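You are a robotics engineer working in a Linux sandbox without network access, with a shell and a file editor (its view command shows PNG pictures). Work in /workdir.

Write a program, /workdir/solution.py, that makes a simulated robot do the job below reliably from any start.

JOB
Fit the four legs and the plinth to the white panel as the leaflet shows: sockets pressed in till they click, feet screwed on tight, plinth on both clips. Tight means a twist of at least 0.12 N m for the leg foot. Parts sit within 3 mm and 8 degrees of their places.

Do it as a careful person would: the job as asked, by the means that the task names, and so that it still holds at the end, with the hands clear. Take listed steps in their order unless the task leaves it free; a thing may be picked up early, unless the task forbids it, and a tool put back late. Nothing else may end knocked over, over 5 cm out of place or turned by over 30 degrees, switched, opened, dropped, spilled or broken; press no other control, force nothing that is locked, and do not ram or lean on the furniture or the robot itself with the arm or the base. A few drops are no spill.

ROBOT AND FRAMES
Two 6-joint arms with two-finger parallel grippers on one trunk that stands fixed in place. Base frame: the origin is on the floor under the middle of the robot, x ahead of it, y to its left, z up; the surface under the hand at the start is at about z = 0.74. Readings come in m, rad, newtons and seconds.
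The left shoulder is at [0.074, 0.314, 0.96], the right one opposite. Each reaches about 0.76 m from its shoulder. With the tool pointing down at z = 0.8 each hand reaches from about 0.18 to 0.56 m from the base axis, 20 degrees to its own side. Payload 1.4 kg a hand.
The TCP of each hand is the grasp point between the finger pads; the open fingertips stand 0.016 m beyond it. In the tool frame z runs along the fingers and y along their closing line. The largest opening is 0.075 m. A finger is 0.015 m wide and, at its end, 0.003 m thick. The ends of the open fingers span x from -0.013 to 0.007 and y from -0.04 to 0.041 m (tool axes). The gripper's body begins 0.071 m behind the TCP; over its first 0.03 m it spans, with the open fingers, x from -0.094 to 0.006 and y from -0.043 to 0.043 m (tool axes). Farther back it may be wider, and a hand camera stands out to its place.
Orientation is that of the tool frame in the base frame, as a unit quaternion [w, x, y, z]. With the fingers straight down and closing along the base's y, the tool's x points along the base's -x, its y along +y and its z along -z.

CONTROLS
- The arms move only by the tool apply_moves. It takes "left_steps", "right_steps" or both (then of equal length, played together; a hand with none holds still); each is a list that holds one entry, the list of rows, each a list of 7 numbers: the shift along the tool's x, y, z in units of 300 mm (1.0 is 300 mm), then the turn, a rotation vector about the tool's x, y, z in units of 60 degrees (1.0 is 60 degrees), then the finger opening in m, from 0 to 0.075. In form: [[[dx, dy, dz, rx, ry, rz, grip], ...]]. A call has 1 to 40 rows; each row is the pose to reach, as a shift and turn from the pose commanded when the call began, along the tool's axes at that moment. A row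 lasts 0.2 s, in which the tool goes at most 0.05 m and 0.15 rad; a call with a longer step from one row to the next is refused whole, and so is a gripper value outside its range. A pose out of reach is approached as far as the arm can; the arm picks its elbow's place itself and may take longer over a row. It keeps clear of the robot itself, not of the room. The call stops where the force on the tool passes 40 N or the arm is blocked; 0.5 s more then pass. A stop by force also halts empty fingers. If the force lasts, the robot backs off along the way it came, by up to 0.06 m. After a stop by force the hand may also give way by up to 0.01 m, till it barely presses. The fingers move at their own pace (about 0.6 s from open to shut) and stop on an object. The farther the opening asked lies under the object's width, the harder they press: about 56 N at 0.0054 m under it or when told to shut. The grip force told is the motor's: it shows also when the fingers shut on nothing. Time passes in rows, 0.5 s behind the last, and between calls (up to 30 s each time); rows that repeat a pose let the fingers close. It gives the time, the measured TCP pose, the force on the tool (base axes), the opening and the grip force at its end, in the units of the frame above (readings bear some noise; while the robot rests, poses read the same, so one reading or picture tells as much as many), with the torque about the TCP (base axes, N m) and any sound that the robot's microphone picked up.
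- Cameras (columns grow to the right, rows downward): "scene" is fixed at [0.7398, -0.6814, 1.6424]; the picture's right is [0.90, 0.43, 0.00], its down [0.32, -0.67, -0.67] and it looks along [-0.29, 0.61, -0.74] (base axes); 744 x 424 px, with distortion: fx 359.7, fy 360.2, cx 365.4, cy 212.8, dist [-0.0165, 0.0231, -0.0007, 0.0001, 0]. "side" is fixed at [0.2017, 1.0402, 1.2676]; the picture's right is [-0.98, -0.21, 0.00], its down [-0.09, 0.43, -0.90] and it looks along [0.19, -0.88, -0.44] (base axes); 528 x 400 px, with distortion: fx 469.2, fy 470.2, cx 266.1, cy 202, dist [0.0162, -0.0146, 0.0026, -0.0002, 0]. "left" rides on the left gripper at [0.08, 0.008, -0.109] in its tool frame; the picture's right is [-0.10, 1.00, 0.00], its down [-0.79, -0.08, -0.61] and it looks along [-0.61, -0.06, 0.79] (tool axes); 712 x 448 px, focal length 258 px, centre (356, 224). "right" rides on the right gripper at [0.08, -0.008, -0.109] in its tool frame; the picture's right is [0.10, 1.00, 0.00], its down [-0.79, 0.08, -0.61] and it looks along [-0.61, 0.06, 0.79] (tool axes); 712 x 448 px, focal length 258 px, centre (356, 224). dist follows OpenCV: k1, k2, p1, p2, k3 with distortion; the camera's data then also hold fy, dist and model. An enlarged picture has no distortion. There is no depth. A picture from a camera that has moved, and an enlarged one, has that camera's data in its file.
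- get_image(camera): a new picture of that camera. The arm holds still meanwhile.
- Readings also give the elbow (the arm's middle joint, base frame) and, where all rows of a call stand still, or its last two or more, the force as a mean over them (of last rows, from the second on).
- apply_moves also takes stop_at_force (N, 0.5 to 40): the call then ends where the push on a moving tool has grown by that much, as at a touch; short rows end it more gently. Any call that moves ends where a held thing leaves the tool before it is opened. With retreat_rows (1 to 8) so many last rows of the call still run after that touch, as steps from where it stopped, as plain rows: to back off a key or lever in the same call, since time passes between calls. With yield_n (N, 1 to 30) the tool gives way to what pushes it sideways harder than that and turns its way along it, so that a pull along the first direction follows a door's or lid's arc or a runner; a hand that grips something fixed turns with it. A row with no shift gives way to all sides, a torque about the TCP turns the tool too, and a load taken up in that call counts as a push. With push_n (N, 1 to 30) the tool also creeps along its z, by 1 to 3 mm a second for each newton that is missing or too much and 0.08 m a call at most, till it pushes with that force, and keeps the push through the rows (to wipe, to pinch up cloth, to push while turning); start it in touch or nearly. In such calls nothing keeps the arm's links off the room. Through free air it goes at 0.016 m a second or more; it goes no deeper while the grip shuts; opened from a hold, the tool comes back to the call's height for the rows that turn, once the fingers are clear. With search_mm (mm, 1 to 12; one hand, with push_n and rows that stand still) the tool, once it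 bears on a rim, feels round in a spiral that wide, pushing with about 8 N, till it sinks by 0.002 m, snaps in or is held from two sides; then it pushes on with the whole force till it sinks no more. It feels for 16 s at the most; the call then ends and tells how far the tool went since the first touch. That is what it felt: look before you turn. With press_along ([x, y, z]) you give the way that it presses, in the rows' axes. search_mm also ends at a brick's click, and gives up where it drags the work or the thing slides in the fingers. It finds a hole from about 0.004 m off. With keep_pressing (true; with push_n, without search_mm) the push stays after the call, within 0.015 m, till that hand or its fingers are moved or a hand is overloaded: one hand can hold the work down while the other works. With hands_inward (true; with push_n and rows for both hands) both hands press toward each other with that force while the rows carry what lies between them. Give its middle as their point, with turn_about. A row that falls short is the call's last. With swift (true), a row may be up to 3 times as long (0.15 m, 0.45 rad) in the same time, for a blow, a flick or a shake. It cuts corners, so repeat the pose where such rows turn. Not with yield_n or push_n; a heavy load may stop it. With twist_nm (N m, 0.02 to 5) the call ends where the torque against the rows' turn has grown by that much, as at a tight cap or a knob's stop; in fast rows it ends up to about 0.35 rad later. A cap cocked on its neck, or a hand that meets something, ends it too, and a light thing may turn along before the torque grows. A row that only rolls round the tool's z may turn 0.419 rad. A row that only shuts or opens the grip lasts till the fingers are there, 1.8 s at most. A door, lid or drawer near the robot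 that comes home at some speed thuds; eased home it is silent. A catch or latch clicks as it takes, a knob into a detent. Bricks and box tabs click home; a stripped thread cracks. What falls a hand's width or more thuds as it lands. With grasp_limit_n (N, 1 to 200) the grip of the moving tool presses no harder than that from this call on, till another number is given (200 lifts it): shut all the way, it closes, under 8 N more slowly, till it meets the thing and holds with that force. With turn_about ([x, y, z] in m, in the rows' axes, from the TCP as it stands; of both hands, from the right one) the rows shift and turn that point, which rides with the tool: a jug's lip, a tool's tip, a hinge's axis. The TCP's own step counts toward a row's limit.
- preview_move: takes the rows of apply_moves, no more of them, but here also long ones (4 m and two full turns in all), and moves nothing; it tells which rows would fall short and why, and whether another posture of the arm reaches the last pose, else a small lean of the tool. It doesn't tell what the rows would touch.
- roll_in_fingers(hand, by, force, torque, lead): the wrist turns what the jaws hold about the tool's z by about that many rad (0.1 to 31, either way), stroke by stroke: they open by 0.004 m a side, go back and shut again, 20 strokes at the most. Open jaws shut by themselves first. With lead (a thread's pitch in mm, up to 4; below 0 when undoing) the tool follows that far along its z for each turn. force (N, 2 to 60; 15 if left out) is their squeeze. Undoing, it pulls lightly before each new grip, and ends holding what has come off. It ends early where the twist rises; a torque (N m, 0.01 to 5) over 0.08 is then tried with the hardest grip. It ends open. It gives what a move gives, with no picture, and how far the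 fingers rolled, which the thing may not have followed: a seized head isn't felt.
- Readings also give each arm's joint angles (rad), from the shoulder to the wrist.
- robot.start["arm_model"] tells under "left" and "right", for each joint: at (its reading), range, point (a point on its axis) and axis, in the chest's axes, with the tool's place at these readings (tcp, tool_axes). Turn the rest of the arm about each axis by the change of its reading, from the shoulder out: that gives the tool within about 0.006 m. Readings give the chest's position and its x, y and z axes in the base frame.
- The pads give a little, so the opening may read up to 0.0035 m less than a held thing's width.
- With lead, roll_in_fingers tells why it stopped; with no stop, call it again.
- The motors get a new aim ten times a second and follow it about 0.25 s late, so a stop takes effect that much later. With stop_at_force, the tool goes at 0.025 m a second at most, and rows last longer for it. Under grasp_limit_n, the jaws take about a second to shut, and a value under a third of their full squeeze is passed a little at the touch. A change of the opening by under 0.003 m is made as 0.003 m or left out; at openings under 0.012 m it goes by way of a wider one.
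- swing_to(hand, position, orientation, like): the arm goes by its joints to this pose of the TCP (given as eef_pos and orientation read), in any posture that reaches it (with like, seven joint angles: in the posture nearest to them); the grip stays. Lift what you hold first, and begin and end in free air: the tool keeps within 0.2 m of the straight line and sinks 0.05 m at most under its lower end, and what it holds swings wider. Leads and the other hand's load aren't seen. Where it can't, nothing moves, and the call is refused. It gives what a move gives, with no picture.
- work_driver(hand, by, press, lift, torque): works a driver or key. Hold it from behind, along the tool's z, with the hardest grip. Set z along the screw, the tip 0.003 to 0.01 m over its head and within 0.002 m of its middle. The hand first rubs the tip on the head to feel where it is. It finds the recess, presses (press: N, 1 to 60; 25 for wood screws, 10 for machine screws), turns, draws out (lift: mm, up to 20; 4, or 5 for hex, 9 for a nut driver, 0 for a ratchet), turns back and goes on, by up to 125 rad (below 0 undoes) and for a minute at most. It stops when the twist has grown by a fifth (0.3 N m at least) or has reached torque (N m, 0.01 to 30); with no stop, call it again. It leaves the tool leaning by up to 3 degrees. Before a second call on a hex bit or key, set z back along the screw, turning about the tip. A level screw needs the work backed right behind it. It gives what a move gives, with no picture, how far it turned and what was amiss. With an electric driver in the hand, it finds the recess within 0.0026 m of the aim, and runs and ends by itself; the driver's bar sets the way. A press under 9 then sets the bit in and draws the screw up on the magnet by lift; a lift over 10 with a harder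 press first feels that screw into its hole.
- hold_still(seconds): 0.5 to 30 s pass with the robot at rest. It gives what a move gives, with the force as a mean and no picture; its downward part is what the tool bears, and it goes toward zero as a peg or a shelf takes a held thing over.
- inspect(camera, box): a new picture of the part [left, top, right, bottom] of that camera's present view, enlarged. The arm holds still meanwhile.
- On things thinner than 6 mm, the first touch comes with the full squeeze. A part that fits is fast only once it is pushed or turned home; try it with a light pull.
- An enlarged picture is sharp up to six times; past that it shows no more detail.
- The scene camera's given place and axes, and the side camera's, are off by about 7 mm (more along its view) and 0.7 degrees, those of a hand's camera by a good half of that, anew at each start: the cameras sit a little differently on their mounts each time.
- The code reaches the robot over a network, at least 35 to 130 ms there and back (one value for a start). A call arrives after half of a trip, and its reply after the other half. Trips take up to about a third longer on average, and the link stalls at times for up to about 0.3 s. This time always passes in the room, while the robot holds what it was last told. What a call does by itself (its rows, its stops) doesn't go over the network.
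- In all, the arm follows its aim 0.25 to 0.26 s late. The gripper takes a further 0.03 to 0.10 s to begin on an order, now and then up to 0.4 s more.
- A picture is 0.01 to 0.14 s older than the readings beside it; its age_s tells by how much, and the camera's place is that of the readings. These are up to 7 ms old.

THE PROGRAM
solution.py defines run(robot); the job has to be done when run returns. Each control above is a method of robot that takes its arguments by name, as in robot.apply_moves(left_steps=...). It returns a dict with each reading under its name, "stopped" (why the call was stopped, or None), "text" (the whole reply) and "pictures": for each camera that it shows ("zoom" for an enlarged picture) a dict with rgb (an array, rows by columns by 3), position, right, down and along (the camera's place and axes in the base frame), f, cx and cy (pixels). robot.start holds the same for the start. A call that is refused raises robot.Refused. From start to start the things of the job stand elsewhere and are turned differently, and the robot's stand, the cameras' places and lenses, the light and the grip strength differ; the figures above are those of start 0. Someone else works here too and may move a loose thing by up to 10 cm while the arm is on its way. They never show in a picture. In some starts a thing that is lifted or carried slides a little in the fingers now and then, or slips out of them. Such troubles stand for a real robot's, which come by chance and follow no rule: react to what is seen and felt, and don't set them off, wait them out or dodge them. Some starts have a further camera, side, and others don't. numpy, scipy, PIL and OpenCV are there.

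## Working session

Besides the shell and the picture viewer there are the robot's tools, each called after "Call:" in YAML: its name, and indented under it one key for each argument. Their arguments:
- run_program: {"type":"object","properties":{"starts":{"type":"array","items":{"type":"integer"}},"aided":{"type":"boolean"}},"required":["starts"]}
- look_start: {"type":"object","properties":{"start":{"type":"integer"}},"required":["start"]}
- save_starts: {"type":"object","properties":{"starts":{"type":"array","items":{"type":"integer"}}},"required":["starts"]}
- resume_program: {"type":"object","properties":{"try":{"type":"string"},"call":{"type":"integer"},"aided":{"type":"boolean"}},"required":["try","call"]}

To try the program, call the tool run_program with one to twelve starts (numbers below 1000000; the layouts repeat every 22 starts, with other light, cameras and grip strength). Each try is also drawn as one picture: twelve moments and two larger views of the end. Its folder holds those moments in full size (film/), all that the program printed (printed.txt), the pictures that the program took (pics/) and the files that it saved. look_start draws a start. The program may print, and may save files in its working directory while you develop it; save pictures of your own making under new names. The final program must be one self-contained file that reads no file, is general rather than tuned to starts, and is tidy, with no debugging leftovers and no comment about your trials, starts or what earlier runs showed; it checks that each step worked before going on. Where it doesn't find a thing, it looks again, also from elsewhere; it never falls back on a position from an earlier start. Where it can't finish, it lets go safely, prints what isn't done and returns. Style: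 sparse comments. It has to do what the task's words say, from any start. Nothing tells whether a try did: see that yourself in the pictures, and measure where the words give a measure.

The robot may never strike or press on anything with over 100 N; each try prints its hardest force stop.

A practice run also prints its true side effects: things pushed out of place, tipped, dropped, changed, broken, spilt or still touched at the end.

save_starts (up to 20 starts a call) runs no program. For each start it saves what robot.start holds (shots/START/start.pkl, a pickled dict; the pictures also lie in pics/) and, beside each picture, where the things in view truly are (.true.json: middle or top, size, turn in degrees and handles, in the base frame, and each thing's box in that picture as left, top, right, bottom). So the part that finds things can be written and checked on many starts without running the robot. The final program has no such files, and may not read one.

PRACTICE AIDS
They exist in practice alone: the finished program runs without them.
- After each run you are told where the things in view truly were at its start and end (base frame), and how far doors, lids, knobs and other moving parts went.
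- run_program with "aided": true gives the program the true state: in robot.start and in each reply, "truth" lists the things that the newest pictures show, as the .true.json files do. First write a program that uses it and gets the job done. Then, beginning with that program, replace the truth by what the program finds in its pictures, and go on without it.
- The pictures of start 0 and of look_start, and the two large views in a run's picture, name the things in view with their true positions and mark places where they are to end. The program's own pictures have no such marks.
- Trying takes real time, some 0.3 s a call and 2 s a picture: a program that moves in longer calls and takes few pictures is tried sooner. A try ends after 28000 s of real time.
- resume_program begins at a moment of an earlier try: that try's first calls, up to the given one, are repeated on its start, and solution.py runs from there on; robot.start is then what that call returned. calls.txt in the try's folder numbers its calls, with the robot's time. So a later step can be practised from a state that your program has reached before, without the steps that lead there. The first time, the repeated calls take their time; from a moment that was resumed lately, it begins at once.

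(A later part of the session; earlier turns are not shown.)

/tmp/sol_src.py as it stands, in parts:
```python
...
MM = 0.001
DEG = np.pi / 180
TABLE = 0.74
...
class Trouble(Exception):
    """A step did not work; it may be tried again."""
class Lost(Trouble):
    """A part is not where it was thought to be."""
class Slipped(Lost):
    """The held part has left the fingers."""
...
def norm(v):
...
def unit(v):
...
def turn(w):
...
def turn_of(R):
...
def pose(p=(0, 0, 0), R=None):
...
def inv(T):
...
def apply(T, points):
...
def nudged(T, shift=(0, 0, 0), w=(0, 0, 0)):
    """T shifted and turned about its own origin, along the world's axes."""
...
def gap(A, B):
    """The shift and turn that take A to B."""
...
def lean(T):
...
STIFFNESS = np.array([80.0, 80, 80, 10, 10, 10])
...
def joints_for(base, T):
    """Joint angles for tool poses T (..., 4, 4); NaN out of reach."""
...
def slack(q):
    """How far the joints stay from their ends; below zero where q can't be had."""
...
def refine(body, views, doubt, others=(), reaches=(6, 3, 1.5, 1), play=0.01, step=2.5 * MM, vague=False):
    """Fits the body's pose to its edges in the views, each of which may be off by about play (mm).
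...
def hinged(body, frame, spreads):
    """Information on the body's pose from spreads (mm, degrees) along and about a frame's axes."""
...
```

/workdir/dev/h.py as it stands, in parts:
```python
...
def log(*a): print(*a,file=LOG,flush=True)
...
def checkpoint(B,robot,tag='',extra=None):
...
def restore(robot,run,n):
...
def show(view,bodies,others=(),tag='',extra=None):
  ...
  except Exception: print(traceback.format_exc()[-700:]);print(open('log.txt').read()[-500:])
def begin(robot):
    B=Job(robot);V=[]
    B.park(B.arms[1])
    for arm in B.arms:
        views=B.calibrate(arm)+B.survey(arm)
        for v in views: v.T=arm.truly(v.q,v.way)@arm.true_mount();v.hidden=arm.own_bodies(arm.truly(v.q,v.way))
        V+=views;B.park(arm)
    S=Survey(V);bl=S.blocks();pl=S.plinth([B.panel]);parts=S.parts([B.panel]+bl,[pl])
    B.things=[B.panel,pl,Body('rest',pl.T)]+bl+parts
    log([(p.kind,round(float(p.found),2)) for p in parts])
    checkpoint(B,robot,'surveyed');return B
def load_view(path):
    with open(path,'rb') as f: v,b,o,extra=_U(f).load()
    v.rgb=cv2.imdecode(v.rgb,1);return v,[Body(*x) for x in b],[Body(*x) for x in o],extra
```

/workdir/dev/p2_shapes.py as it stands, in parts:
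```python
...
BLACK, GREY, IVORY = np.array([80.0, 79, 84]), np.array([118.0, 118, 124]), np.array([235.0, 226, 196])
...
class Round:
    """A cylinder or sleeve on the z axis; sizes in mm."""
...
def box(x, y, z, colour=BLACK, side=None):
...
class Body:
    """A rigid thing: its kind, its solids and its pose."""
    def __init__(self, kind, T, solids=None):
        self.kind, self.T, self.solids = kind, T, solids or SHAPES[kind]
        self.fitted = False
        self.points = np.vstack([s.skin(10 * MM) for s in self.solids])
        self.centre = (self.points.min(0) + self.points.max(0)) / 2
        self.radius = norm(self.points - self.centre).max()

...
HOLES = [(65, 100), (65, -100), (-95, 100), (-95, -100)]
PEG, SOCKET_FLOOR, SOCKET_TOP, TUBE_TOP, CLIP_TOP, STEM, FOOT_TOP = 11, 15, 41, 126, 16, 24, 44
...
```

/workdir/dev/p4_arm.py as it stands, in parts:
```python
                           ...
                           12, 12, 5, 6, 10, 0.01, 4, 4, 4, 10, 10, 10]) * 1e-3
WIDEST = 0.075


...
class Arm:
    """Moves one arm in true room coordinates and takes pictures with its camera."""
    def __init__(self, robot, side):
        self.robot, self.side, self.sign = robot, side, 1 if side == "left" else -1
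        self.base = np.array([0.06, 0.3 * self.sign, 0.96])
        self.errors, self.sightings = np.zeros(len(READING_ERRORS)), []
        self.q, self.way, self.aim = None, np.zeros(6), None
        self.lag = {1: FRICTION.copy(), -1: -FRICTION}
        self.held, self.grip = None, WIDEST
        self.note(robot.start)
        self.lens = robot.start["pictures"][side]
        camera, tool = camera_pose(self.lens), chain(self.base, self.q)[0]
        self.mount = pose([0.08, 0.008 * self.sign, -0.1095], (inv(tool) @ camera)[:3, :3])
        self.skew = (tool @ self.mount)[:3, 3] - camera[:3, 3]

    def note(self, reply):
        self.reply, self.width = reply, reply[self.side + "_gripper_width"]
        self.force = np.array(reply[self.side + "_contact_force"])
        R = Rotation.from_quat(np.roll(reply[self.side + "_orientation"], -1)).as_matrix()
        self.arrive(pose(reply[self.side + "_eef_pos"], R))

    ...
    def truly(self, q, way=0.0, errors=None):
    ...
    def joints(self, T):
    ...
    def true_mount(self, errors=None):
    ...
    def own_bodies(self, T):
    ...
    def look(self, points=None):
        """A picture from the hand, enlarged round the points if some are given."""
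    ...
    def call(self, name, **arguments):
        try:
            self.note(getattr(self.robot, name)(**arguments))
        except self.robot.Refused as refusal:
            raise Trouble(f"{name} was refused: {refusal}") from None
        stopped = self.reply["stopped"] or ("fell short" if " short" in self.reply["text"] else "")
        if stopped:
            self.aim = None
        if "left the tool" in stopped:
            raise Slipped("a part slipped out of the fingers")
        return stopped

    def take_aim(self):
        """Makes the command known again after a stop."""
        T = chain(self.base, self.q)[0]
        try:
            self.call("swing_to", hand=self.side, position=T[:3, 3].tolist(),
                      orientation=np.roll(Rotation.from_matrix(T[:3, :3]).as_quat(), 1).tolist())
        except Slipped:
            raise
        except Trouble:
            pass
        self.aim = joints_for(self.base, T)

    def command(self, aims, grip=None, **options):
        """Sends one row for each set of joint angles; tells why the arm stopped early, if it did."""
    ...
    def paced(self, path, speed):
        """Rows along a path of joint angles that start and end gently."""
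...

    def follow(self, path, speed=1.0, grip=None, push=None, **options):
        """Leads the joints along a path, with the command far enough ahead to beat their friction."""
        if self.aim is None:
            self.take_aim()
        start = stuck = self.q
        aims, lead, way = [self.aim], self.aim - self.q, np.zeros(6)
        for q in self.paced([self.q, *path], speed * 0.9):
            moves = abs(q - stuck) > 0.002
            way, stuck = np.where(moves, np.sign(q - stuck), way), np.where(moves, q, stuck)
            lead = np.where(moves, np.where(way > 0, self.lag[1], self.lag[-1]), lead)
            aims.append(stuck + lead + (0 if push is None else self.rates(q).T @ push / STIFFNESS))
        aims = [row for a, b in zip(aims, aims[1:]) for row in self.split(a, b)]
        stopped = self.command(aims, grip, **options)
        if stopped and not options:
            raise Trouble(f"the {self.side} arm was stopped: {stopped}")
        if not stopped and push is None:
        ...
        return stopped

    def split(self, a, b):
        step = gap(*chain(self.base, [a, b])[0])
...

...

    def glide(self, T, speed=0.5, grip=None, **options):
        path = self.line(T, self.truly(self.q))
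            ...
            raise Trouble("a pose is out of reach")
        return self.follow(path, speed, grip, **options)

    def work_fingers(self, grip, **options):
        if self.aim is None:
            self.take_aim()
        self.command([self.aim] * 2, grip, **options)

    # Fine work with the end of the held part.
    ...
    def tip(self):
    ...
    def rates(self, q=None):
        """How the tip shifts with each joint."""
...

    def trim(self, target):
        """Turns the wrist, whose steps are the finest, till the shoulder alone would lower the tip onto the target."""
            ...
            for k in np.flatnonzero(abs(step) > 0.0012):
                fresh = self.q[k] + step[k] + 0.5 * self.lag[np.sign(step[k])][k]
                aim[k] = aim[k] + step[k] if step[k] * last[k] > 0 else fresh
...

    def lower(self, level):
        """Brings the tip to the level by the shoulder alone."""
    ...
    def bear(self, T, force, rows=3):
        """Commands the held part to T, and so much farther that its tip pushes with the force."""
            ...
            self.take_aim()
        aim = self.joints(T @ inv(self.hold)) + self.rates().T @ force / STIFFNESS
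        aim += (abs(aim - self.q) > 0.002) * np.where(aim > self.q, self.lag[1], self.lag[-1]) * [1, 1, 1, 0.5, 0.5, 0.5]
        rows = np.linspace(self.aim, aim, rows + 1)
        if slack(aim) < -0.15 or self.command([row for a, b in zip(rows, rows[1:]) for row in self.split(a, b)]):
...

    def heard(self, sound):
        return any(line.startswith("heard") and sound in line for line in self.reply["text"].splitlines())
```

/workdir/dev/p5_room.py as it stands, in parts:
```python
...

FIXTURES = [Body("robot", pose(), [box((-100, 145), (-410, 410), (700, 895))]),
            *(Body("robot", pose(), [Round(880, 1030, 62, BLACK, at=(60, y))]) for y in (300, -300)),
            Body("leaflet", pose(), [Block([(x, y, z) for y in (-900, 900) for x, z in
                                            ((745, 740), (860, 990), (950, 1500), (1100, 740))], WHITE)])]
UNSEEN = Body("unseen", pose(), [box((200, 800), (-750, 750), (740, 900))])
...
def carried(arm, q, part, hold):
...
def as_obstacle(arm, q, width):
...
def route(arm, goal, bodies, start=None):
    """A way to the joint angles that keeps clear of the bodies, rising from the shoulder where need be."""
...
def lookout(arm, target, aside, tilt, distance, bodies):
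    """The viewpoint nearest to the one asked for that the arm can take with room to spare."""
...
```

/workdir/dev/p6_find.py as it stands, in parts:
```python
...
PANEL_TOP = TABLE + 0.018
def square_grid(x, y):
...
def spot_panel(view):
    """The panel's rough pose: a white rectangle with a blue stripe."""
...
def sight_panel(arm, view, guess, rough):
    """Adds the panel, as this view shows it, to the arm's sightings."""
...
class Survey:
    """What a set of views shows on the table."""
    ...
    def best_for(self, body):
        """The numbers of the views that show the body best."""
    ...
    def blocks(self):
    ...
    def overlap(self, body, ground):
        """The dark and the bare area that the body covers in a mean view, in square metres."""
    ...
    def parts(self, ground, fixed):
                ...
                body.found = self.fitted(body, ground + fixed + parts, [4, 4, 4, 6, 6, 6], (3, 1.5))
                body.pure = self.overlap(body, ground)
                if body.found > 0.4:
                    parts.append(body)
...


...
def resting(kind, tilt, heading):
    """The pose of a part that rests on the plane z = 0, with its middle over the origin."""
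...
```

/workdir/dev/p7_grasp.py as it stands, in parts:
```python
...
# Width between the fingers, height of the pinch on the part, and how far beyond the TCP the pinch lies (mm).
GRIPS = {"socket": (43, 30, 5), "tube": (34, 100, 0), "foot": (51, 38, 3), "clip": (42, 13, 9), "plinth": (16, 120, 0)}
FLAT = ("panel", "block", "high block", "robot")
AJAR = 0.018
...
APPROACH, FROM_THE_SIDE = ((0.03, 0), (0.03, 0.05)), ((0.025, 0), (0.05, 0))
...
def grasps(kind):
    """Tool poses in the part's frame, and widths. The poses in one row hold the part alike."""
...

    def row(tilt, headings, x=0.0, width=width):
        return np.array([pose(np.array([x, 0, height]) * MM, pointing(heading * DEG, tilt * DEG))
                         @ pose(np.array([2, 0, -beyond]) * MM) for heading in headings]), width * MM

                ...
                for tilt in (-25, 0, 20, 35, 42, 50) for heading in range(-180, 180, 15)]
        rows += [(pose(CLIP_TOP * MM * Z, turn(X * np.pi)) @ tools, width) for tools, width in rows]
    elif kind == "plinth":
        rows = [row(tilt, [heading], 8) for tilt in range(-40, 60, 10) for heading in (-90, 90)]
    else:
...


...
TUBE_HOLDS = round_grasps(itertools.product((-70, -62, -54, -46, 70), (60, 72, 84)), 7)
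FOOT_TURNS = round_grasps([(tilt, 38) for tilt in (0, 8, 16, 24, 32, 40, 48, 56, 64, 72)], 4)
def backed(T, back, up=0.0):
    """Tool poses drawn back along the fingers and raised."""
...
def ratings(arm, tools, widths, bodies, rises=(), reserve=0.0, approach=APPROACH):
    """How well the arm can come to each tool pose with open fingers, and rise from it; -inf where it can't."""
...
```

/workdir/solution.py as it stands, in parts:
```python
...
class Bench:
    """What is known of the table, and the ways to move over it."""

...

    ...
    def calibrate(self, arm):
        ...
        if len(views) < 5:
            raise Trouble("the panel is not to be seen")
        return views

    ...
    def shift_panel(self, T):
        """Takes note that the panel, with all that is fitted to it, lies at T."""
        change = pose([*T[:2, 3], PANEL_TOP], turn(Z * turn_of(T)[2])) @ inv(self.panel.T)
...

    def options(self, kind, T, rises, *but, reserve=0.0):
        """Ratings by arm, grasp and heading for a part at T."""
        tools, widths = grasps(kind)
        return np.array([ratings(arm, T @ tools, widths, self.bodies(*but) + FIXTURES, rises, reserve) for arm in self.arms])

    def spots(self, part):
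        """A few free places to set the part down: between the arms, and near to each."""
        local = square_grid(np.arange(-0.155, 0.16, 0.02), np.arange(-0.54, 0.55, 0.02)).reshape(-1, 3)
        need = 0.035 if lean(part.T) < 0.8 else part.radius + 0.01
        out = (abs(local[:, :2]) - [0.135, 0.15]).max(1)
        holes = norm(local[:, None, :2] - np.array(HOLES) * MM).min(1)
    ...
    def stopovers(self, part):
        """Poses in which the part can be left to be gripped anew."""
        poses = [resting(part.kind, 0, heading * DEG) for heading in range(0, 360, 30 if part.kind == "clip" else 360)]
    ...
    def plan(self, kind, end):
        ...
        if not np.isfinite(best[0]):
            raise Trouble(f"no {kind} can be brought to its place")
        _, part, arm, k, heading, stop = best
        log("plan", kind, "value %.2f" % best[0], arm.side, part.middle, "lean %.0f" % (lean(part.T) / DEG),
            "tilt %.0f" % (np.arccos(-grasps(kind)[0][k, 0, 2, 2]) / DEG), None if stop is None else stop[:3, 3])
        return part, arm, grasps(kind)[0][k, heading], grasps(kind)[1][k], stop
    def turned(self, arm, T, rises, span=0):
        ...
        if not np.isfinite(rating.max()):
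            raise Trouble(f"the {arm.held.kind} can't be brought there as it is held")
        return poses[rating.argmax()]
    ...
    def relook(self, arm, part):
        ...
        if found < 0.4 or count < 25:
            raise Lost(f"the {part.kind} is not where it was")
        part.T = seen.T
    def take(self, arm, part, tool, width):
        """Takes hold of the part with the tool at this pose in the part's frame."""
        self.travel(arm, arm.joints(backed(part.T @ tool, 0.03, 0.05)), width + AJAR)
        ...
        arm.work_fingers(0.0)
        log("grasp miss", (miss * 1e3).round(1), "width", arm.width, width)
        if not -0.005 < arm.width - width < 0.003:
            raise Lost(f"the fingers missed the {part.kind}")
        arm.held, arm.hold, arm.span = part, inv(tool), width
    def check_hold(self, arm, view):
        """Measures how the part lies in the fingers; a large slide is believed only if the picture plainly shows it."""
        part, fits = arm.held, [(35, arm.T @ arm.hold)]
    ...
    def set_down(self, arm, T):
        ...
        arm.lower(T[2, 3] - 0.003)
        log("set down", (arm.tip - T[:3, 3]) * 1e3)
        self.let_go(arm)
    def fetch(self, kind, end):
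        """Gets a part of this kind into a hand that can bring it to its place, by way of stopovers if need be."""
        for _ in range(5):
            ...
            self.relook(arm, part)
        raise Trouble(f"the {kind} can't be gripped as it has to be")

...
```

```bash
cd /workdir/dev; mkdir -p old; cp p*.py old/; python3 - <<'E'
import re
def sub(f,a,b,n=1):
    s=open(f).read();assert s.count(a)>=1,(f,a);open(f,'w').write(s.replace(a,b) if n==0 else s.replace(a,b,n))
# arm: load feed-forward, grip limit, twist reading
sub('p4_arm.py','''        self.held, self.grip = None, WIDEST
''','''        self.held, self.hold, self.grip, self.limit = None, pose(), WIDEST, FULL_GRIP
        self.span, self.way_out, self.load, self.borne = 0.0, (), 0.0, np.zeros(6)
''')
sub('p4_arm.py','WIDEST = 0.075\n','WIDEST, FULL_GRIP = 0.075, 200\n')
sub('p4_arm.py','''        self.force = np.array(reply[self.side + "_contact_force"])
''','''        self.force, self.twist = np.array(reply[self.side + "_contact_force"]), reply[self.side + "_torque"][2]
''')
sub('p4_arm.py','''        if "left the tool" in stopped:
            raise''','''        if "left the tool" in stopped:
            self.held, self.load = None, 0.0
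            raise''')
sub('p4_arm.py','''        self.aim = joints_for(self.base, T)
''','''        self.aim, self.borne = joints_for(self.base, T), np.zeros(6)
''')
s=open('p4_arm.py').read()
a=s.index('    def follow(');b=s.index('    def split(')
s=s[:a]+'''    def follow(self, path, speed=1.0, grip=None, push=None):
        """Leads the joints along a path, with the command far enough ahead to beat their friction.

        With push, the tip pushes with that force on the way, and eases off at the end.
        """
        if self.aim is None:
            self.take_aim()
        start = stuck = self.q
        aims, lead, way = [self.aim], self.aim - self.q - self.borne, np.zeros(6)
        for q in self.paced([self.q, *path], speed * 0.9):
            moves = abs(q - stuck) > 0.002
            way, stuck = np.where(moves, np.sign(q - stuck), way), np.where(moves, q, stuck)
            lead = np.where(moves, np.where(way > 0, self.lag[1], self.lag[-1]), lead)
            aims.append(stuck + lead + self.strain(q, 0 * Z if push is None else push))
        self.borne = self.strain(stuck, 0 * Z)
        if push is not None:
            aims.append(stuck + lead + self.borne)
        stopped = self.command([row for a, b in zip(aims, aims[1:]) for row in self.split(a, b)], grip)
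        if stopped:
            raise Trouble(f"the {self.side} arm was stopped: {stopped}")
        if not self.load and not (self.held and self.held.fitted):
            for sign, lag in self.lag.items():
                lag += ((way == sign) & (sign * (self.q - start) > 0.05)) * 0.25 * np.clip(
                    self.aim - self.q - lag, -0.008, 0.008)

'''+s[b:]
s=s.replace('''    def glide(self, T, speed=0.5, grip=None, **options):''','''    def glide(self, T, speed=0.5, push=None):''').replace('''        return self.follow(path, speed, grip, **options)''','''        self.follow(path, speed, push=push)''')
s=s.replace('''    def work_fingers(self, grip, **options):
        if self.aim is None:
            self.take_aim()
        self.command([self.aim] * 2, grip, **options)
''','''    def work_fingers(self, grip, limit=FULL_GRIP):
        if self.aim is None:
            self.take_aim()
        options, self.limit = {} if limit == self.limit else {"grasp_limit_n": limit}, limit
        self.command([self.aim] * 2, grip, **options)
''')
s=s.replace('''    def trim(self, target):''','''    def strain(self, q, force):
        """How far the command must lead each joint to carry the load and push with the force."""
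        return self.rates(q).T @ (force + self.load * Z) / STIFFNESS

    def trim(self, target):''')
s=s.replace("fresh = self.q[k] + step[k] + 0.5","fresh = self.q[k] + self.borne[k] + step[k] + 0.5")
s=s.replace('''        aim = self.joints(T @ inv(self.hold)) + self.rates().T @ force / STIFFNESS
        aim += (abs(aim - self.q) > 0.002) * np.where(aim > self.q, self.lag[1], self.lag[-1]) * [1, 1, 1, 0.5, 0.5, 0.5]
''','''        self.borne = self.strain(self.q, 0 * Z)
        aim = self.joints(T @ inv(self.hold)) + self.strain(self.q, force)
        step = aim - self.borne - self.q
        aim += (abs(step) > 0.002) * np.where(step > 0, self.lag[1], self.lag[-1]) * [1, 1, 1, 0.5, 0.5, 0.5]
''')
open('p4_arm.py','w').write(s)
sub('p5_room.py','box((-100, 145), (-410, 410), (700, 895))','box((-100, 159), (-424, 424), (700, 909))')
sub('p2_shapes.py','''        self.fitted = False
''','''        self.fitted, self.found = False, 1.0
''')
sub('p6_find.py','''                body.pure = self.overlap(body, ground)
''','')
# grasp table
sub('p7_grasp.py','"plinth": (16, 120, 0)}','"plinth": (16, 131, 4)}')
sub('p7_grasp.py','''    def row(tilt, headings, x=0.0, width=width):
        return np.array([pose(np.array([x, 0, height]) * MM,''','''    def row(tilt, headings, x=0.0, width=width, y=0.0):
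        return np.array([pose(np.array([x, y, height]) * MM,''')
sub('p7_grasp.py','''        rows += [(pose(CLIP_TOP''','''        rows += [row(tilt, [heading], 6.75, 55.5) for tilt in (-42, -50) for heading in (-90, 90)]
        rows += [row(-46, [heading]) for heading in (-180, -150, -135, -45, -30, 0, 30, 45, 135, 150)]
        rows += [(pose(CLIP_TOP''')
sub('p7_grasp.py','''        rows = [row(tilt, [heading], 8) for tilt in range(-40, 60, 10) for heading in (-90, 90)]''',
'''        rows = [row(tilt, [90 * sign], 8, y=-back * sign) for sign in (1, -1)
                for tilt, back in ((0, 0), (20, 0), (33, 0), (40, 14), (45, 20), (52, 30), (60, 34))]''')
E
cat > p8_job.py <<'E'


# ---------------------------------------------------------------- the table

PANEL_VIEWS = [(0, 18, 0.46), (45, 18, 0.4), (35, 40, 0.4), (0, 45, 0.47), (-35, 40, 0.4), (-50, 18, 0.4),
               (-80, 18, 0.36), (0, 10, 0.34), (80, 18, 0.36)]
TABLE_VIEWS = [(0.56, 0.1, 0), (0.34, 0.2, -20), (0.58, 0.28, 25), (0.3, 0.36, 0), (0.58, 0.42, -25),
               (0.3, 0.54, 20), (0.5, 0.56, 25), (0.42, 0.64, -20)]
COUNTS = {"socket": 4, "tube": 4, "clip": 2, "foot": 4, "plinth": 1}
LYING = {"socket": 103, "tube": 90, "foot": 61}


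class Bench:
    """What is known of the table, and the ways to move over it."""

    def __init__(self, robot):
        self.arms = [Arm(robot, "left"), Arm(robot, "right")]
        self.panel, self.table, self.things = None, None, []
        self.legs = {hole: {} for hole in HOLES}
        self.surveys, self.tried, self.failed = 0, [], []

    def other(self, arm):
        return self.arms[arm is self.arms[0]]

    def bodies(self, *but):
        return [body for body in self.things if body not in but]

    def near(self, body):
        return [other for other in self.bodies(body) if other.kind not in ("rest", "unseen")
                and norm(other.middle - body.middle) < other.radius + body.radius + 0.17]

    def fitted(self):
        return [body for body in self.things if body.fitted]

    def wanted(self, kind):
        return COUNTS[kind] - sum(body.kind == kind for body in self.fitted())

    def loose(self, kind):
        parts = [body for body in self.things if body.kind == kind and not body.fitted]
        return sorted(parts, key=lambda part: -part.found)[:self.wanted(kind)]

    def around(self, arm, *but):
        other = self.other(arm)
        return self.bodies(arm.held, *but) + FIXTURES + as_obstacle(other, other.q, other.width)

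    def travel(self, arm, q, grip=None):
        arm.follow(route(arm, q, self.around(arm)), 0.7 if arm.held else 1.0, grip)

    def park(self, arm):
        q = np.array([arm.sign * 0.75, -0.45, 0.25, -0.45, 0, 0])
        if abs(arm.q - q).max() > 0.1:
            self.travel(arm, q)

    # Looking.

    def view(self, arm, target, aside, tilt, distance, *bodies):
        """A picture of the target, enlarged round the bodies if some are given; None if the arm can't get there."""
        q = lookout(arm, target, aside, tilt, distance, self.around(arm))
        if q is None:
            return None
        self.travel(arm, q, WIDEST)
        return self.close_up(arm, *bodies) if bodies else arm.look()

    def close_up(self, arm, *bodies):
        points = np.vstack([apply(body.T, body.points) for body in bodies])
        return arm.look(np.vstack([points + 0.012 * way for way in (X, -X, Y, -Y)]))

    def calibrate(self, arm):
        """Learns the arm's reading errors from views of the bare panel; gives those views."""
        views, movable, arm.sightings = [], self.panel is None, []
        for aside, tilt, distance in PANEL_VIEWS * 2:
            target = np.array([0.44, 0, PANEL_TOP]) if self.panel is None else self.panel.T[:3, 3]
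            view = self.view(arm, target, aside, tilt, distance)
            if view is None:
                continue
            known = len(arm.sightings)
            if not (known and sight_panel(arm, view, self.panel.T, known < 4)
                    or sight_panel(arm, view, spot_panel(view), True)):
                continue
            if self.panel is None:
                found = view.T @ arm.sightings[0][2]
                self.panel = Body("panel", pose([*found[:2, 3], PANEL_TOP], turn(Z * turn_of(found)[2])))
            arm.calibrate(self.panel, movable)
            views.append(view)
            if len(views) == len(PANEL_VIEWS):
                break
        if len(views) < 5:
            raise Trouble("the panel is not to be seen")
        for view in views:
            T = arm.truly(view.q, view.way)
            view.T, view.hidden = T @ arm.true_mount(), arm.own_bodies(T)
        return views

    def look_round(self):
        """Views of the whole table from both hands, from other angles each time."""
        views, swing = [], (1, -1, 0.3)[self.surveys % 3]
        for arm in self.arms:
            self.park(self.other(arm))
            if self.table is None:
                views += self.calibrate(arm)
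            else:
                views += [self.view(arm, self.panel.T[:3, 3], aside, 18, 0.42) for aside in (-35, 35)]
            views += [self.view(arm, np.array([x, arm.sign * y, TABLE]), arm.sign * aside * swing, 10, 0.42)
                      for x, y, aside in TABLE_VIEWS]
        self.park(self.arms[1])
        self.surveys += 1
        if self.table is None:
            self.table = self.panel.T.copy()
        return [view for view in views if view]

    def shift_panel(self, T):
        """Takes note that the panel, with all that is fitted to it, lies at T."""
        change = pose([*T[:2, 3], PANEL_TOP], turn(Z * turn_of(T)[2])) @ inv(self.panel.T)
        for body in self.fitted() + [self.panel]:
            body.T = change @ body.T

    def find_panel(self, views):
        """Finds the panel again in views of it."""
        for view in [None] + views[:3]:
            seen = Body("panel", self.panel.T if view is None else spot_panel(view))
            for reaches in ((25, 18, 12, 8), (8, 5, 3, 2, 1.5)):
                legs = [Body(part.kind, seen.T @ inv(self.panel.T) @ part.T) for part in self.fitted()]
                found, count, _ = refine(seen, views, [20, 20, 1, 0.3, 0.3, 5], legs, reaches, 1.0, 7 * MM)
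            log("panel", "%.2f" % found, count, (gap(self.panel.T, seen.T) * 1e3).round(1))
            if found > 0.5 and count > 60:
                return self.shift_panel(seen.T)
        raise Trouble("the panel is not to be seen")

    def on_table(self, body):
        x, y, z = apply(inv(self.table), body.middle)
        return -0.22 < x < 0.4 and abs(y) < 0.65

    def take_stock(self):
        """Finds all that stands on the table, and strikes off fitted parts that are no longer in their places."""
        self.things = self.bodies(UNSEEN) + [UNSEEN]
        views = []
        for _ in range(2):
            views += self.look_round()
            survey = Survey(views)
            if self.surveys > 1:
                self.find_panel([views[i] for i in survey.best_for(self.panel)])
            for leg in self.legs.values():
                for kind in ("socket", "tube", "foot"):
                    if kind in leg and np.subtract(*survey.overlap(leg[kind], [self.panel])) < 0:
                        log("gone", kind)
                        self.strike(leg[kind])
            fixed, ground = self.fitted(), [self.panel]
            ground += [body for body in self.things if "block" in body.kind] or survey.blocks()
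            plinth = survey.plinth(ground[:1] + fixed) if self.wanted("plinth") else None
            boards = [plinth] if plinth else []
            boards += [body for body in self.things if body.kind == "rest"] or [Body("rest", body.T) for body in boards]
            parts = [part for part in survey.parts(ground, fixed + boards[:bool(plinth)]) if self.on_table(part)]
            self.things = ground + fixed + boards + parts + [UNSEEN]
            log("stock", [(p.kind, round(float(p.found), 2), p.middle.round(3).tolist(), round(lean(p.T) / DEG)) for p in parts], plinth and plinth.middle)
            if all(len(self.loose(kind)) == self.wanted(kind) for kind in COUNTS):
                break
        self.things.remove(UNSEEN)

    def strike(self, part):
        """Takes note that a fitted part is gone, with all that it carried."""
        for leg in self.legs.values():
            if part in leg.values():
                for kind in {"socket": list(leg), "tube": ["tube", "clip", "foot"]}.get(part.kind, [part.kind]):
                    self.things = self.bodies(leg.pop(kind, None))
        self.things = self.bodies(part)

    def relook(self, arm, part):
        """Fits the part to a close view of it from where the hand is."""
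        seen, view = Body(part.kind, part.T), self.close_up(arm, part)
        other = self.other(arm)
        view.hidden += as_obstacle(other, other.q, other.width)
        spreads = [4, 4, 1.5, 0.5, 0.5, 2] if part.fitted else [4, 4, 2, 4, 4, 5]
        found, count, _ = refine(seen, [view], hinged(seen, pose(seen.middle), spreads), self.near(part), (7, 5, 3, 1.5, 1))
        log("relook", part.kind, "%.2f" % found, count, (gap(part.T, seen.T) * 1e3).round(1))
        show(view, [seen], self.near(part), "relook")
        if found < 0.4 or count < 25:
            raise Lost(f"the {part.kind} is not where it was")
        part.T = seen.T

    # Planning.

    def options(self, kind, T, rises, *but, reserve=0.0):
        """Ratings by arm, grasp and heading for a part at T; lower for tool poses like those that have failed."""
        tools, widths = grasps(kind)
        tools = T @ tools
        rating = np.array([ratings(arm, tools, widths, self.bodies(*but) + FIXTURES, rises, reserve) for arm in self.arms])
        for arm, failed in self.failed:
            alike = norm(tools[..., :3, 3] - failed[:3, 3]) < 0.03
            rating[self.arms.index(arm)] -= 0.8 * alike * ((tools[..., :3, :3] * failed[:3, :3]).sum((-2, -1)) > 2.9)
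        return rating

    def spots(self, part):
        """A few free places to set the part down: between the arms, and near to each."""
        local = square_grid(np.arange(-0.155, 0.16, 0.02), np.arange(-0.54, 0.55, 0.02)).reshape(-1, 3)
        need = 0.035 if lean(part.T) < 0.8 else part.radius + 0.01
        out = (abs(local[:, :2]) - [0.135, 0.15]).max(1)
        holes = norm(local[:, None, :2] - np.array(HOLES) * MM).min(1)
        points = apply(self.panel.T, local - np.outer(out > 0, Z) * (PANEL_TOP - TABLE))
        room = np.min([body.distance(points + 0.01 * Z) for body in self.bodies(part, self.panel)], 0)
        free = (abs(out) > need - 0.008) & (holes > 0.035) & (room > need + 0.012)
        free &= apply(inv(self.table), points)[:, 0] - need > -0.195
        points, cramped = points[free], np.maximum(0.1 - room[free], 0)
        reach = np.array([norm((points - arm.base)[:, :2]) for arm in self.arms])
        chosen = []
        for cost, most in ((reach.max(0), 5), (abs(reach[0] - 0.37), 2), (abs(reach[1] - 0.37), 2)):
            cost = cost + 1.5 * cramped + 0.1 * norm(points - part.middle)
            for _ in range(most):
                apart = np.all([norm(points - spot) > 0.05 for spot in chosen + [Z * 9]], 0)
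                if apart.any():
                    chosen.append(points[apart][cost[apart].argmin()])
        return chosen

    def stopovers(self, part):
        """Poses in which the part can be left to be gripped anew."""
        poses = [resting(part.kind, 0, heading * DEG) for heading in range(0, 360, 30 if part.kind == "clip" else 360)]
        if lean(part.T) > 0.8 and part.kind != "clip":
            poses += [resting(part.kind, LYING[part.kind] * DEG, heading * DEG) for heading in range(0, 360, 45)]
        return [nudged(T, spot) for spot in self.spots(part) for T in poses]

    def plan(self, kind, end):
        """The part to take, the arm, the grasp and its width, and where to set the part down first (None if nowhere)."""
        parts = self.loose(kind)
        if not parts:
            raise Lost(f"no {kind} is to be seen")
        starts = [self.options(kind, part.T, (0.035,), part) for part in parts]
        best = (-np.inf,)

        def consider(part, start, target, value, stop):
            nonlocal best
            both = np.minimum(start.max(2), target) + 0.1 * (start.max(2) + target)
            side, k = np.unravel_index(both.argmax(), both.shape)
            if value(both.max()) > best[0]:
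                best = value(both.max()), part, self.arms[side], k, start[side, k].argmax(), stop

        for part, start in zip(parts, starts):
            consider(part, start, end, lambda first: first, None)
        if best[0] < 2.3:
            part, start = max(zip(parts, starts), key=lambda pair: pair[1].max() - lean(pair[0].T))
            stops = self.stopovers(part)
            mids = np.array([self.options(kind, T, (0.035,), part).max(2) for T in stops])
            last = np.minimum(mids, end).max((1, 2))
            onward = np.maximum(last, [np.minimum(np.minimum(mids, mid).max((1, 2)), last).max() - 1 for mid in mids])
            for T, mid, rest in zip(stops, mids, onward):
                consider(part, start, mid, lambda first: min(first, 1.2 * rest) + 0.1 * first - 1.5, T)
        if not np.isfinite(best[0]):
            raise Trouble(f"no {kind} can be brought to its place")
        _, part, arm, k, heading, stop = best
        log("plan", kind, "value %.2f" % best[0], arm.side, part.middle, "lean %.0f" % (lean(part.T) / DEG), "tilt %.0f" % (np.arccos(-grasps(kind)[0][k, 0, 2, 2]) / DEG), None if stop is None else stop[:3, 3])
        return part, arm, grasps(kind)[0][k, heading], grasps(kind)[1][k], stop

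    def turned(self, arm, poses, rises, span=0):
        """That one of the poses of the held part which suits the arm best, turned about its axis if it is round."""
        headings = range(0, 360, 360 if arm.held.kind in ("clip", "plinth") else 10)
        poses = np.array([[T @ pose(R=turn(Z * heading * DEG)) for heading in headings] for T in poses])
        rating = ratings(arm, poses @ inv(arm.hold), arm.span, self.bodies(arm.held) + FIXTURES, rises)
        rating = ndimage.minimum_filter1d(rating, 2 * span + 1, mode="wrap")
        if rating.size > 1 and not np.isfinite(rating.max()):
            raise Trouble(f"the {arm.held.kind} can't be brought there as it is held")
        return poses[np.unravel_index(rating.argmax(), rating.shape)]

    # Taking and setting down.

    def take(self, arm, part, tool, width, approach=APPROACH, limit=FULL_GRIP):
        """Takes hold of the part with the tool at this pose in the part's frame."""
        self.tried = [(arm, part.T @ tool)]
        self.travel(arm, arm.joints(backed(part.T @ tool, *approach[1])), width + AJAR)
        self.relook(arm, part)
        arm.span, arm.way_out = width, approach
        arm.glide(backed(part.T @ tool, *approach[0]), 0.5)
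        arm.glide(part.T @ tool, 0.25)
        miss = gap(part.T @ tool, arm.T)
        arm.work_fingers(0.0, limit)
        log("grasp miss", (miss * 1e3).round(1), "width", arm.width, width)
        if not -0.005 < arm.width - width < 0.003:
            raise Lost(f"the fingers missed the {part.kind}")
        arm.held, arm.hold = part, inv(tool)

    def check_hold(self, arm, view):
        """Measures how the part lies in the fingers; a large slide is believed only if the picture plainly shows it."""
        part, fits = arm.held, [(35, arm.T @ arm.hold)]
        if arm.width < arm.span - 0.012:
            arm.held = None
            raise Slipped(f"the {part.kind} slipped out of the fingers")
        for spreads, reaches, odds in (([2, 1, 2, 0.7, 0.7, 2], (4, 2), 1.25), ([8, 2, 8, 2, 12, 3], (12, 8, 5, 3, 2), 1)):
            part.T = arm.T @ arm.hold
            found, count, _ = refine(part, [view], hinged(part, arm.T, spreads), self.near(part),
                                     reaches + (1, 0.6, 0.5), step=1.5 * MM, vague=True)
            fits.append((odds * found * count, part.T))
            log("hold", "%.2f" % found, count, (gap(arm.hold, inv(arm.T) @ part.T) * 1e3).round(1))
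        part.T = max(fits, key=lambda fit: fit[0])[1]
        arm.hold = inv(arm.T) @ part.T
        show(view, [part], self.near(part), "hold", (arm.T, fits[0][1]))

    def let_go(self, arm):
        """Opens the fingers and draws the hand back the way it came."""
        if arm.held and not arm.held.fitted:
            arm.held.T = arm.T @ arm.hold
        arm.held, arm.load = None, 0.0
        arm.work_fingers(min(max(arm.span, arm.width - 0.01) + AJAR, WIDEST))
        T, stations, arm.way_out = arm.T, arm.way_out, ()
        for station, speed in zip(stations, (0.3, 0.5)):
            if slack(arm.joints(backed(T, *station))) > -0.05:
                arm.glide(backed(T, *station), speed)

    def set_down(self, arm, *poses):
        part, T = arm.held, self.turned(arm, poses, (0.035,))
        self.travel(arm, arm.joints(nudged(T, 0.035 * Z) @ inv(arm.hold)))
        self.check_hold(arm, self.close_up(arm, Body(part.kind, arm.T @ arm.hold)))
        arm.glide(nudged(T, 0.006 * Z) @ inv(arm.hold), 0.3)
        arm.lower(T[2, 3] - 0.003)
        log("set down", (arm.tip - T[:3, 3]) * 1e3)
        self.let_go(arm)

    def fetch(self, kind, end):
        """Gets a part of this kind into a hand that can bring it to its place, by way of stopovers if need be."""
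        for _ in range(5):
            part, arm, tool, width, stop = self.plan(kind, end)
            self.park(self.other(arm))
            self.take(arm, part, tool, width)
            arm.glide(nudged(arm.T, 0.035 * Z), 0.2)
            self.check_hold(arm, self.close_up(arm, Body(kind, arm.T @ arm.hold)))
            if stop is None:
                return arm
            self.set_down(arm, stop)
            self.relook(arm, part)
        raise Trouble(f"the {kind} can't be gripped as it has to be")
E
cat > p9_steps.py <<'E'


# ---------------------------------------------------------------- the steps

SOCKET_LOW = -9.5
TUBE_LOW = SOCKET_LOW + SOCKET_FLOOR
# For each part: what it goes onto, its height over the panel when home, how far it slides there (mm).
SEATS = {"socket": ("panel", SOCKET_LOW, -SOCKET_LOW),
         "tube": ("socket", TUBE_LOW, SOCKET_TOP - SOCKET_FLOOR),
         "clip": ("tube", SOCKET_LOW + SOCKET_TOP, TUBE_TOP + SOCKET_FLOOR - SOCKET_TOP),
         "foot": ("tube", TUBE_LOW + TUBE_TOP - STEM, STEM)}
HOVER = 0.06
SLANTS = {"socket": 8, "tube": 5}
# Offsets (mm, toward the arm and across) at which a part is tried, in three rounds.
TRIES = [[(0, 0), (0, 1.5), (0, -1.5)], [(0, 0), (2, 0), (-2, 0)], [(0, 3), (0, -3), (2, 2), (2, -2), (-2, 2), (-2, -2)]]
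THREAD, THREAD_TURNS = 0.012, 4.15
# The turning fingers slip on the foot at about 0.35 N m; the other hand must feel at least TIGHT.
TURNING_GRIP, TIGHT = 14, 0.2
PLINTH_BACK, PLINTH_WEIGHT, OVER_CLIPS = 0.1006, 4.0, 0.034


class Job(Bench):
    """The steps of the leaflet."""

    def home(self, kind, hole=None):
        return self.panel.T @ pose(PLINTH_BACK * X if kind == "plinth" else np.r_[hole, SEATS[kind][1]] * MM)

    # Getting a part into its seat.

    def sight_seat(self, arm, kind, hole, anew):
        """Measures the place where the held part has to enter, and the part anew if asked; gives that place."""
        under, _, slide = SEATS[kind]
        support = self.panel if under == "panel" else self.legs[hole][under]
        local = np.r_[hole, 0] * MM if under == "panel" else support.points[:, 2].max() * Z
        seen, mouth = Body(under, support.T), support.T @ pose(local)
        arm.held.T = arm.T @ arm.hold
        if anew or under != "panel":
            view = self.close_up(arm, arm.held, Body("mouth", mouth, [Round(-30, 0, 25, BLACK)]))
        if anew:
            self.check_hold(arm, view)
        if under == "panel":
            view = arm.look()
        view.hidden.append(arm.held)
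        spreads = {"panel": [4, 4, 1, 0.3, 0.3, 1], "socket": [4, 4, 1, 0.5, 0.5, 1], "tube": [5, 5, 1, 2, 2, 1]}[under]
        others = [body for body in self.near(support) if body is not arm.held]
        found, count, _ = refine(seen, [view], hinged(seen, mouth, spreads), others, (8, 5, 3, 1.5, 1, 0.7), step=2 * MM)
        log("seat", under, "%.2f" % found, count, (gap(mouth, seen.T @ pose(local)) * 1e3).round(1))
        view.hidden.pop()
        show(view, [seen, arm.held], others, "seat")
        if found < 0.4 or count < 25:
            raise Trouble(f"the place for the {kind} is not to be seen")
        if under == "panel":
            self.shift_panel(seen.T)
        else:
            support.T = seen.T
        return apply(seen.T, local)

    def enter(self, arm, mouth, R, slant, aside):
        """Tries to get the held part's end into the mouth. With a slant, its low edge dips in and is drawn to the wall."""
        inward = unit((arm.base - mouth) * [1, 1, 0])
        across, arc = np.cross(Z, inward), arm.rates()[:, 1]
        target, slanted = mouth + (aside[0] - 2 * (slant > 0)) * MM * inward + aside[1] * MM * across, turn(across * slant) @ R
        arm.glide(pose(target + 0.007 * arc / arc[2], slanted) @ inv(arm.hold), 0.2)
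        arm.trim(target)
        arm.lower(mouth[2] - 0.006)
        log("  poke", ((arm.tip - mouth) @ np.c_[inward, across, Z] * 1e3).round(1))
        for drag in (0.7, 1.4, 2.1, 2.8, 3.5, 4) if slant else (0, 0):
            if arm.tip[2] < mouth[2] - 0.0035 or (arm.tip - target) @ inward > 0.007:
                break
            arm.bear(pose(arm.tip - 0.002 * Z, slanted), drag * inward - 2.5 * Z)
            log("  drag", ((arm.tip - mouth) @ np.c_[inward, across, Z] * 1e3).round(1), arm.force)
        if arm.tip[2] < mouth[2] - 0.0035:
            return True
        arm.ease()
        arm.glide(nudged(arm.T, 0.012 * Z), 0.2)
        return False

    def insert(self, kind, hole, span=0):
        """Fetches a part and gets its end into or onto its seat; gives the arm and the part's pose when home."""
        slide = SEATS[kind][2] * MM
        rises = (slide / 2, slide + 0.01, slide + HOVER)
        end = self.options(kind, self.home(kind, hole), rises, reserve=0.3)
        arm = self.fetch(kind, ndimage.minimum_filter1d(end, 2 * span + 1, mode="wrap").max(2))
        for tries in TRIES:
            home = self.turned(arm, [self.home(kind, hole)], rises, span)
            self.tried[1:] = [(arm, home @ inv(arm.hold))]
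            self.travel(arm, arm.joints(nudged(home, (slide + HOVER) * Z) @ inv(arm.hold)))
            mouth, R = self.sight_seat(arm, kind, hole, True), home[:3, :3]
            arm.glide(pose(mouth + 0.014 * Z, R) @ inv(arm.hold), 0.3)
            if kind != "foot":
                mouth = self.sight_seat(arm, kind, hole, False)
            for aside in tries:
                if self.enter(arm, mouth, R, SLANTS.get(kind, 0) * DEG, aside if kind in SLANTS else aside[::-1]):
                    arm.held.T, arm.held.fitted, self.legs[hole][kind] = self.home(kind, hole), True, arm.held
                    return arm, pose([*arm.tip[:2], mouth[2] - slide], R)
        raise Trouble(f"the {kind} doesn't go in")

    def regrip(self, part, home):
        """Takes hold of a part that is in its seat, so that it can be brought home; gives the arm and that pose."""
        rating = np.minimum(*(self.options(part.kind, T, (), part) for T in (part.T, home)))
        if not np.isfinite(rating.max()):
            raise Trouble(f"the {part.kind} can't be gripped again")
        side, k, heading = np.unravel_index(rating.argmax(), rating.shape)
        arm, (tools, widths) = self.arms[side], grasps(part.kind)
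        self.park(self.other(arm))
        self.take(arm, part, tools[k, heading], widths[k])
        return arm, pose([*arm.tip[:2], home[2, 3]], (home @ tools[k, heading] @ arm.hold)[:3, :3])

    def begin(self, kind, hole, span=0):
        if kind in self.legs[hole]:
            return self.regrip(self.legs[hole][kind], self.home(kind, hole))
        return self.insert(kind, hole, span)

    def finish(self, arm, hole, over=0.0):
        """Lets go of the part and sees that it stands in its place, or so far over it."""
        part = arm.held
        arm.ease()
        self.let_go(arm)
        part.T = home = nudged(self.home(part.kind, hole), over * Z)
        self.relook(arm, part)
        if part.T[2, 3] - home[2, 3] > 0.004:
            raise Trouble(f"the {part.kind} stands too high")

    def fit_socket(self, hole):
        arm, home = self.begin("socket", hole)
        for force in (4, 9, 14, 18, 22, 26, 30, 34, 38):
            arm.bear(pose([*home[:2, 3], arm.tip[2] - MM], home[:3, :3]), -force * Z)
            log("  press", force, ((arm.tip - home[:3, 3]) * 1e3).round(1), arm.force)
            if arm.heard("snap"):
                break
        else:
            raise Trouble("the socket didn't click")
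        arm.bear(home, -2 * Z)
        self.finish(arm, hole)

    def slide_home(self, arm, home, force):
        arm.glide(nudged(home, 0.002 * Z) @ inv(arm.hold), 0.22)
        log("  slid", ((arm.tip - home[:3, 3]) * 1e3).round(1), arm.force)
        for push in (force, 2 * force, 3 * force):
            arm.bear(pose([*home[:2, 3], min(arm.tip[2], home[2, 3] + 0.004) - MM], home[:3, :3]), -push * Z)
            log("  press", ((arm.tip - home[:3, 3]) * 1e3).round(1), arm.force)
            if arm.tip[2] < home[2, 3] + MM:
                break

    def fit_tube(self, hole):
        arm, home = self.begin("tube", hole)
        self.slide_home(arm, home, 6)
        self.finish(arm, hole)

    def fit_clip(self, hole):
        arm, home = self.begin("clip", hole)
        self.slide_home(arm, home, 2)
        self.finish(arm, hole)

    # Screwing.

    def swing(self, arm, frame, start, end, push=None):
        """Leads the hand round the frame's axis from one heading to another."""
        headings = np.linspace(start, end, int(abs(end - start) / 8) + 2)[1:]
        path = arm.joints(np.array([frame @ pose(R=turn(Z * heading * DEG)) for heading in headings]) @ inv(arm.hold))
        arm.follow(path, 1.0 if push is None else 0.9, push=push)

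    def take_foot(self, arm, hole, tool, heading, approach, limit=FULL_GRIP):
        """Grips the foot on its tube; gives the frame to turn it about."""
        foot = self.legs[hole]["foot"]
        self.take(arm, foot, pose(R=turn(Z * heading * DEG)) @ tool, 0.051, approach, limit)
        arm.hold = inv(tool)
        return pose(foot.T[:3, 3], self.panel.T[:3, :3])

    def plan_run_in(self, hole):
        """The hand and grasp that turn the foot best, and the headings between which they do."""
        tools, bodies = self.home("foot", hole) @ FOOT_TURNS, self.bodies(*self.legs[hole].values()) + FIXTURES
        rating = np.array([ratings(arm, tools, 0.051, bodies, (THREAD,), 0.25) for arm in self.arms])
        spans = range(2, 9)
        rating = np.array([ndimage.minimum_filter1d(rating, 2 * span + 1, mode="wrap") + 0.8 * np.log(span) for span in spans])
        if not np.isfinite(rating.max()):
            raise Trouble("no hand finds room to turn the foot")
        span, side, row, heading = np.unravel_index(rating.argmax(), rating.shape)
        log("run in", self.arms[side].side, "tilt", 8 * row, "span", 20 * spans[span], "%.2f" % rating.max())
        return self.arms[side], FOOT_TURNS[row, 0], 10 * (heading + spans[span]), 10 * (heading - spans[span])

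    def fit_foot(self, hole):
        """Sets a foot into its tube and runs it in; the push keeps the tube from turning along."""
        if "foot" not in self.legs[hole]:
            arm, home = self.insert("foot", hole, 2)
            arm.glide(nudged(home, THREAD * Z) @ inv(arm.hold), 0.2)
            self.swing(arm, nudged(home, THREAD * Z), 0, -20, -6 * Z)
            log("  rests", ((arm.tip - home[:3, 3]) * 1e3).round(1), arm.force)
            self.finish(arm, hole, THREAD)
        arm, tool, start, end = self.plan_run_in(hole)
        self.park(self.other(arm))
        frame, floor = self.take_foot(arm, hole, tool, start, APPROACH), self.home("foot", hole)[2, 3]
        strokes = int(np.ceil(THREAD_TURNS * 360 / (start - end)))
        end, top = start - THREAD_TURNS * 360 / strokes, frame[2, 3]
        for done in range(strokes):
            if done:
                arm.work_fingers(0.067)
                self.swing(arm, frame, end, start)
                arm.work_fingers(0.0)
            if abs(arm.width - 0.05) > 0.004:
                raise Lost("the fingers missed the foot")
            frame[2, 3] = max(top - THREAD * (done + 1) / strokes, floor)
            self.swing(arm, frame, start, end, -9 * Z)
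            log("  stroke", ((arm.tip - frame[:3, 3]) * 1e3).round(1), arm.force, arm.twist, arm.width)
        self.let_go(arm)
        self.legs[hole]["foot"].T = self.home("foot", hole)

    def plan_tightening(self, hole):
        """The hand that holds the tube and its grasp; the grasp of the other hand and its middle heading."""
        leg, best = self.legs[hole], (-np.inf,)
        holds, turns = self.home("tube", hole) @ TUBE_HOLDS, self.home("foot", hole) @ FOOT_TURNS
        for holder in self.arms:
            turner = self.other(holder)
            first = ratings(holder, holds, 0.034, self.bodies(leg["tube"]) + FIXTURES, (), 0.2, FROM_THE_SIDE)
            first -= self.doubts(holder, holds)
            for at in zip(*np.unravel_index(np.argsort(-first, None)[:25], first.shape)):
                if first[at] > best[0] - 0.5:
                    bodies = self.bodies(*leg.values()) + FIXTURES + as_obstacle(holder, holder.joints(holds[at]), 0.04)
                    second = ratings(turner, turns, 0.051, bodies, (), 0.2, FROM_THE_SIDE) - self.doubts(turner, turns)
                    second = ndimage.minimum_filter1d(second, 5, mode="wrap")
                    row, heading = np.unravel_index(second.argmax(), second.shape)
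                    value = min(first[at], second.max()) + 0.1 * (first[at] + second.max())
                    if value > best[0]:
                        best = value, holder, TUBE_HOLDS[at], FOOT_TURNS[row, 0], 10 * heading
        if not np.isfinite(best[0]):
            raise Trouble("the hands find no room to tighten the foot")
        log("tightening", best[1].side, "%.2f" % best[0], "holder tilt %.0f" % (np.arccos(-best[2][2, 2]) / DEG), "turner tilt %.0f" % (np.arccos(-best[3][2, 2]) / DEG))
        return best[1:]

    def settle(self, hole):
        for kind in ("tube", "foot"):
            self.legs[hole][kind].T = self.home(kind, hole)

    def tighten(self, hole):
        """One hand holds the tube and feels the twist, while the other turns the foot till its fingers slip."""
        self.settle(hole)
        holder, hold, tool, middle = self.plan_tightening(hole)
        turner = self.other(holder)
        self.park(turner)
        self.take(holder, self.legs[hole]["tube"], hold, 0.034, FROM_THE_SIDE)
        frame = self.take_foot(turner, hole, tool, middle + 20, FROM_THE_SIDE, TURNING_GRIP)
        holder.note(turner.reply)
        unloaded, felt = holder.twist, []
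        while len(felt) < 50:
            self.swing(turner, frame, middle + 20, middle - 20)
            holder.note(turner.reply)
            felt.append(unloaded - holder.twist)
            log("  twist %.2f %.2f" % (felt[-1], turner.twist), turner.reply[turner.side + "_finger_force"], ((turner.tip - frame[:3, 3]) * 1e3).round(1))
            if len(felt) > 1 and min(felt[-2:]) > TIGHT:
                break
            turner.work_fingers(0.067, TURNING_GRIP)
            self.swing(turner, frame, middle - 20, middle + 20)
            turner.work_fingers(0.0, TURNING_GRIP)
        else:
            raise Trouble("the foot doesn't get tight")
        for arm in (turner, holder):
            self.let_go(arm)
            self.park(arm)
        self.settle(hole)
E
python3 - <<'E'
def sub(f,a,b):
    s=open(f).read();assert s.count(a)==1,(f,a);open(f,'w').write(s.replace(a,b))
sub('/workdir/dev/p8_job.py','''    def options(self, kind, T, rises, *but, reserve=0.0):
        """Ratings by arm, grasp and heading for a part at T; lower for tool poses like those that have failed."""
        tools, widths = grasps(kind)
        tools = T @ tools
        rating = np.array([ratings(arm, tools, widths, self.bodies(*but) + FIXTURES, rises, reserve) for arm in self.arms])
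        for arm, failed in self.failed:
            alike = norm(tools[..., :3, 3] - failed[:3, 3]) < 0.03
            rating[self.arms.index(arm)] -= 0.8 * alike * ((tools[..., :3, :3] * failed[:3, :3]).sum((-2, -1)) > 2.9)
        return rating
''','''    def doubts(self, arm, tools):
        """What to take off the ratings of tool poses like those that have failed."""
        return 0.8 * sum((norm(tools[..., :3, 3] - T[:3, 3]) < 0.03) & ((tools[..., :3, :3] * T[:3, :3]).sum((-2, -1)) > 2.9)
                         for culprit, T in self.failed if culprit is arm)

    def options(self, kind, T, rises, *but, reserve=0.0):
        """Ratings by arm, grasp and heading for a part at T."""
        tools, widths = grasps(kind)
        return np.array([ratings(arm, T @ tools, widths, self.bodies(*but) + FIXTURES, rises, reserve)
                         - self.doubts(arm, T @ tools) for arm in self.arms])
''')
sub('/workdir/dev/p4_arm.py','''    def heard(self''','''    def ease(self):
        self.bear(self.truly(self.q) @ self.hold, 0 * Z)

    def heard(self''')
s=open('/workdir/dev/h.py').read()
a=s.index('def begin(');b=s.index('def load_view')
s=s[:a]+'''def upgrade(B):
    for k,v in dict(table=B.panel.T.copy(),surveys=1,tried=[],failed=[]).items(): B.__dict__.setdefault(k,v)
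    for a in B.arms:
        for k,v in dict(hold=pose(),limit=200,span=0.,way_out=(),load=0.,borne=np.zeros(6),twist=0.).items(): a.__dict__.setdefault(k,v)
    for b in B.things: b.__dict__.setdefault('found',1.)
    return B
def truths(robot,at=None,tag='',names=None):
    if robot.truth is None: return
    robot.get_image(camera='scene')
    log('   T',tag,' | '.join('%s %s y%.0f t%.0f'%(t['name'],t['centre'],t['yaw'],t['tilt']) for t in robot.truth if (names and t['name'] in names) or at is not None and np.hypot(t['centre'][0]-at[0],t['centre'][1]-at[1])<0.03))
'''+s[b:]
open('/workdir/dev/h.py','w').write(s)
E
cat > e9.py <<'E'
def run2(robot):
    B=upgrade(restore(robot,'026_start3',382)[0])
    for hole in [(65,-100),(65,100)]:
        log('##### clip',hole);B.fit_clip(hole);truths(robot,B.home('clip',hole)[:3,3]);checkpoint(B,robot,'clip')
    for hole in [(65,-100),(65,100),(-95,-100),(-95,100)]:
        log('##### foot',hole);B.fit_foot(hole);truths(robot,B.home('clip',hole)[:3,3]);checkpoint(B,robot,'foot')
    for hole in [(65,-100),(65,100),(-95,-100),(-95,100)]:
        log('##### tighten',hole);B.tighten(hole);truths(robot,B.home('clip',hole)[:3,3]);checkpoint(B,robot,'tight')
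E
cd ..; python3 dev/build.py h.py e9.py
```

```text
1868 lines
```

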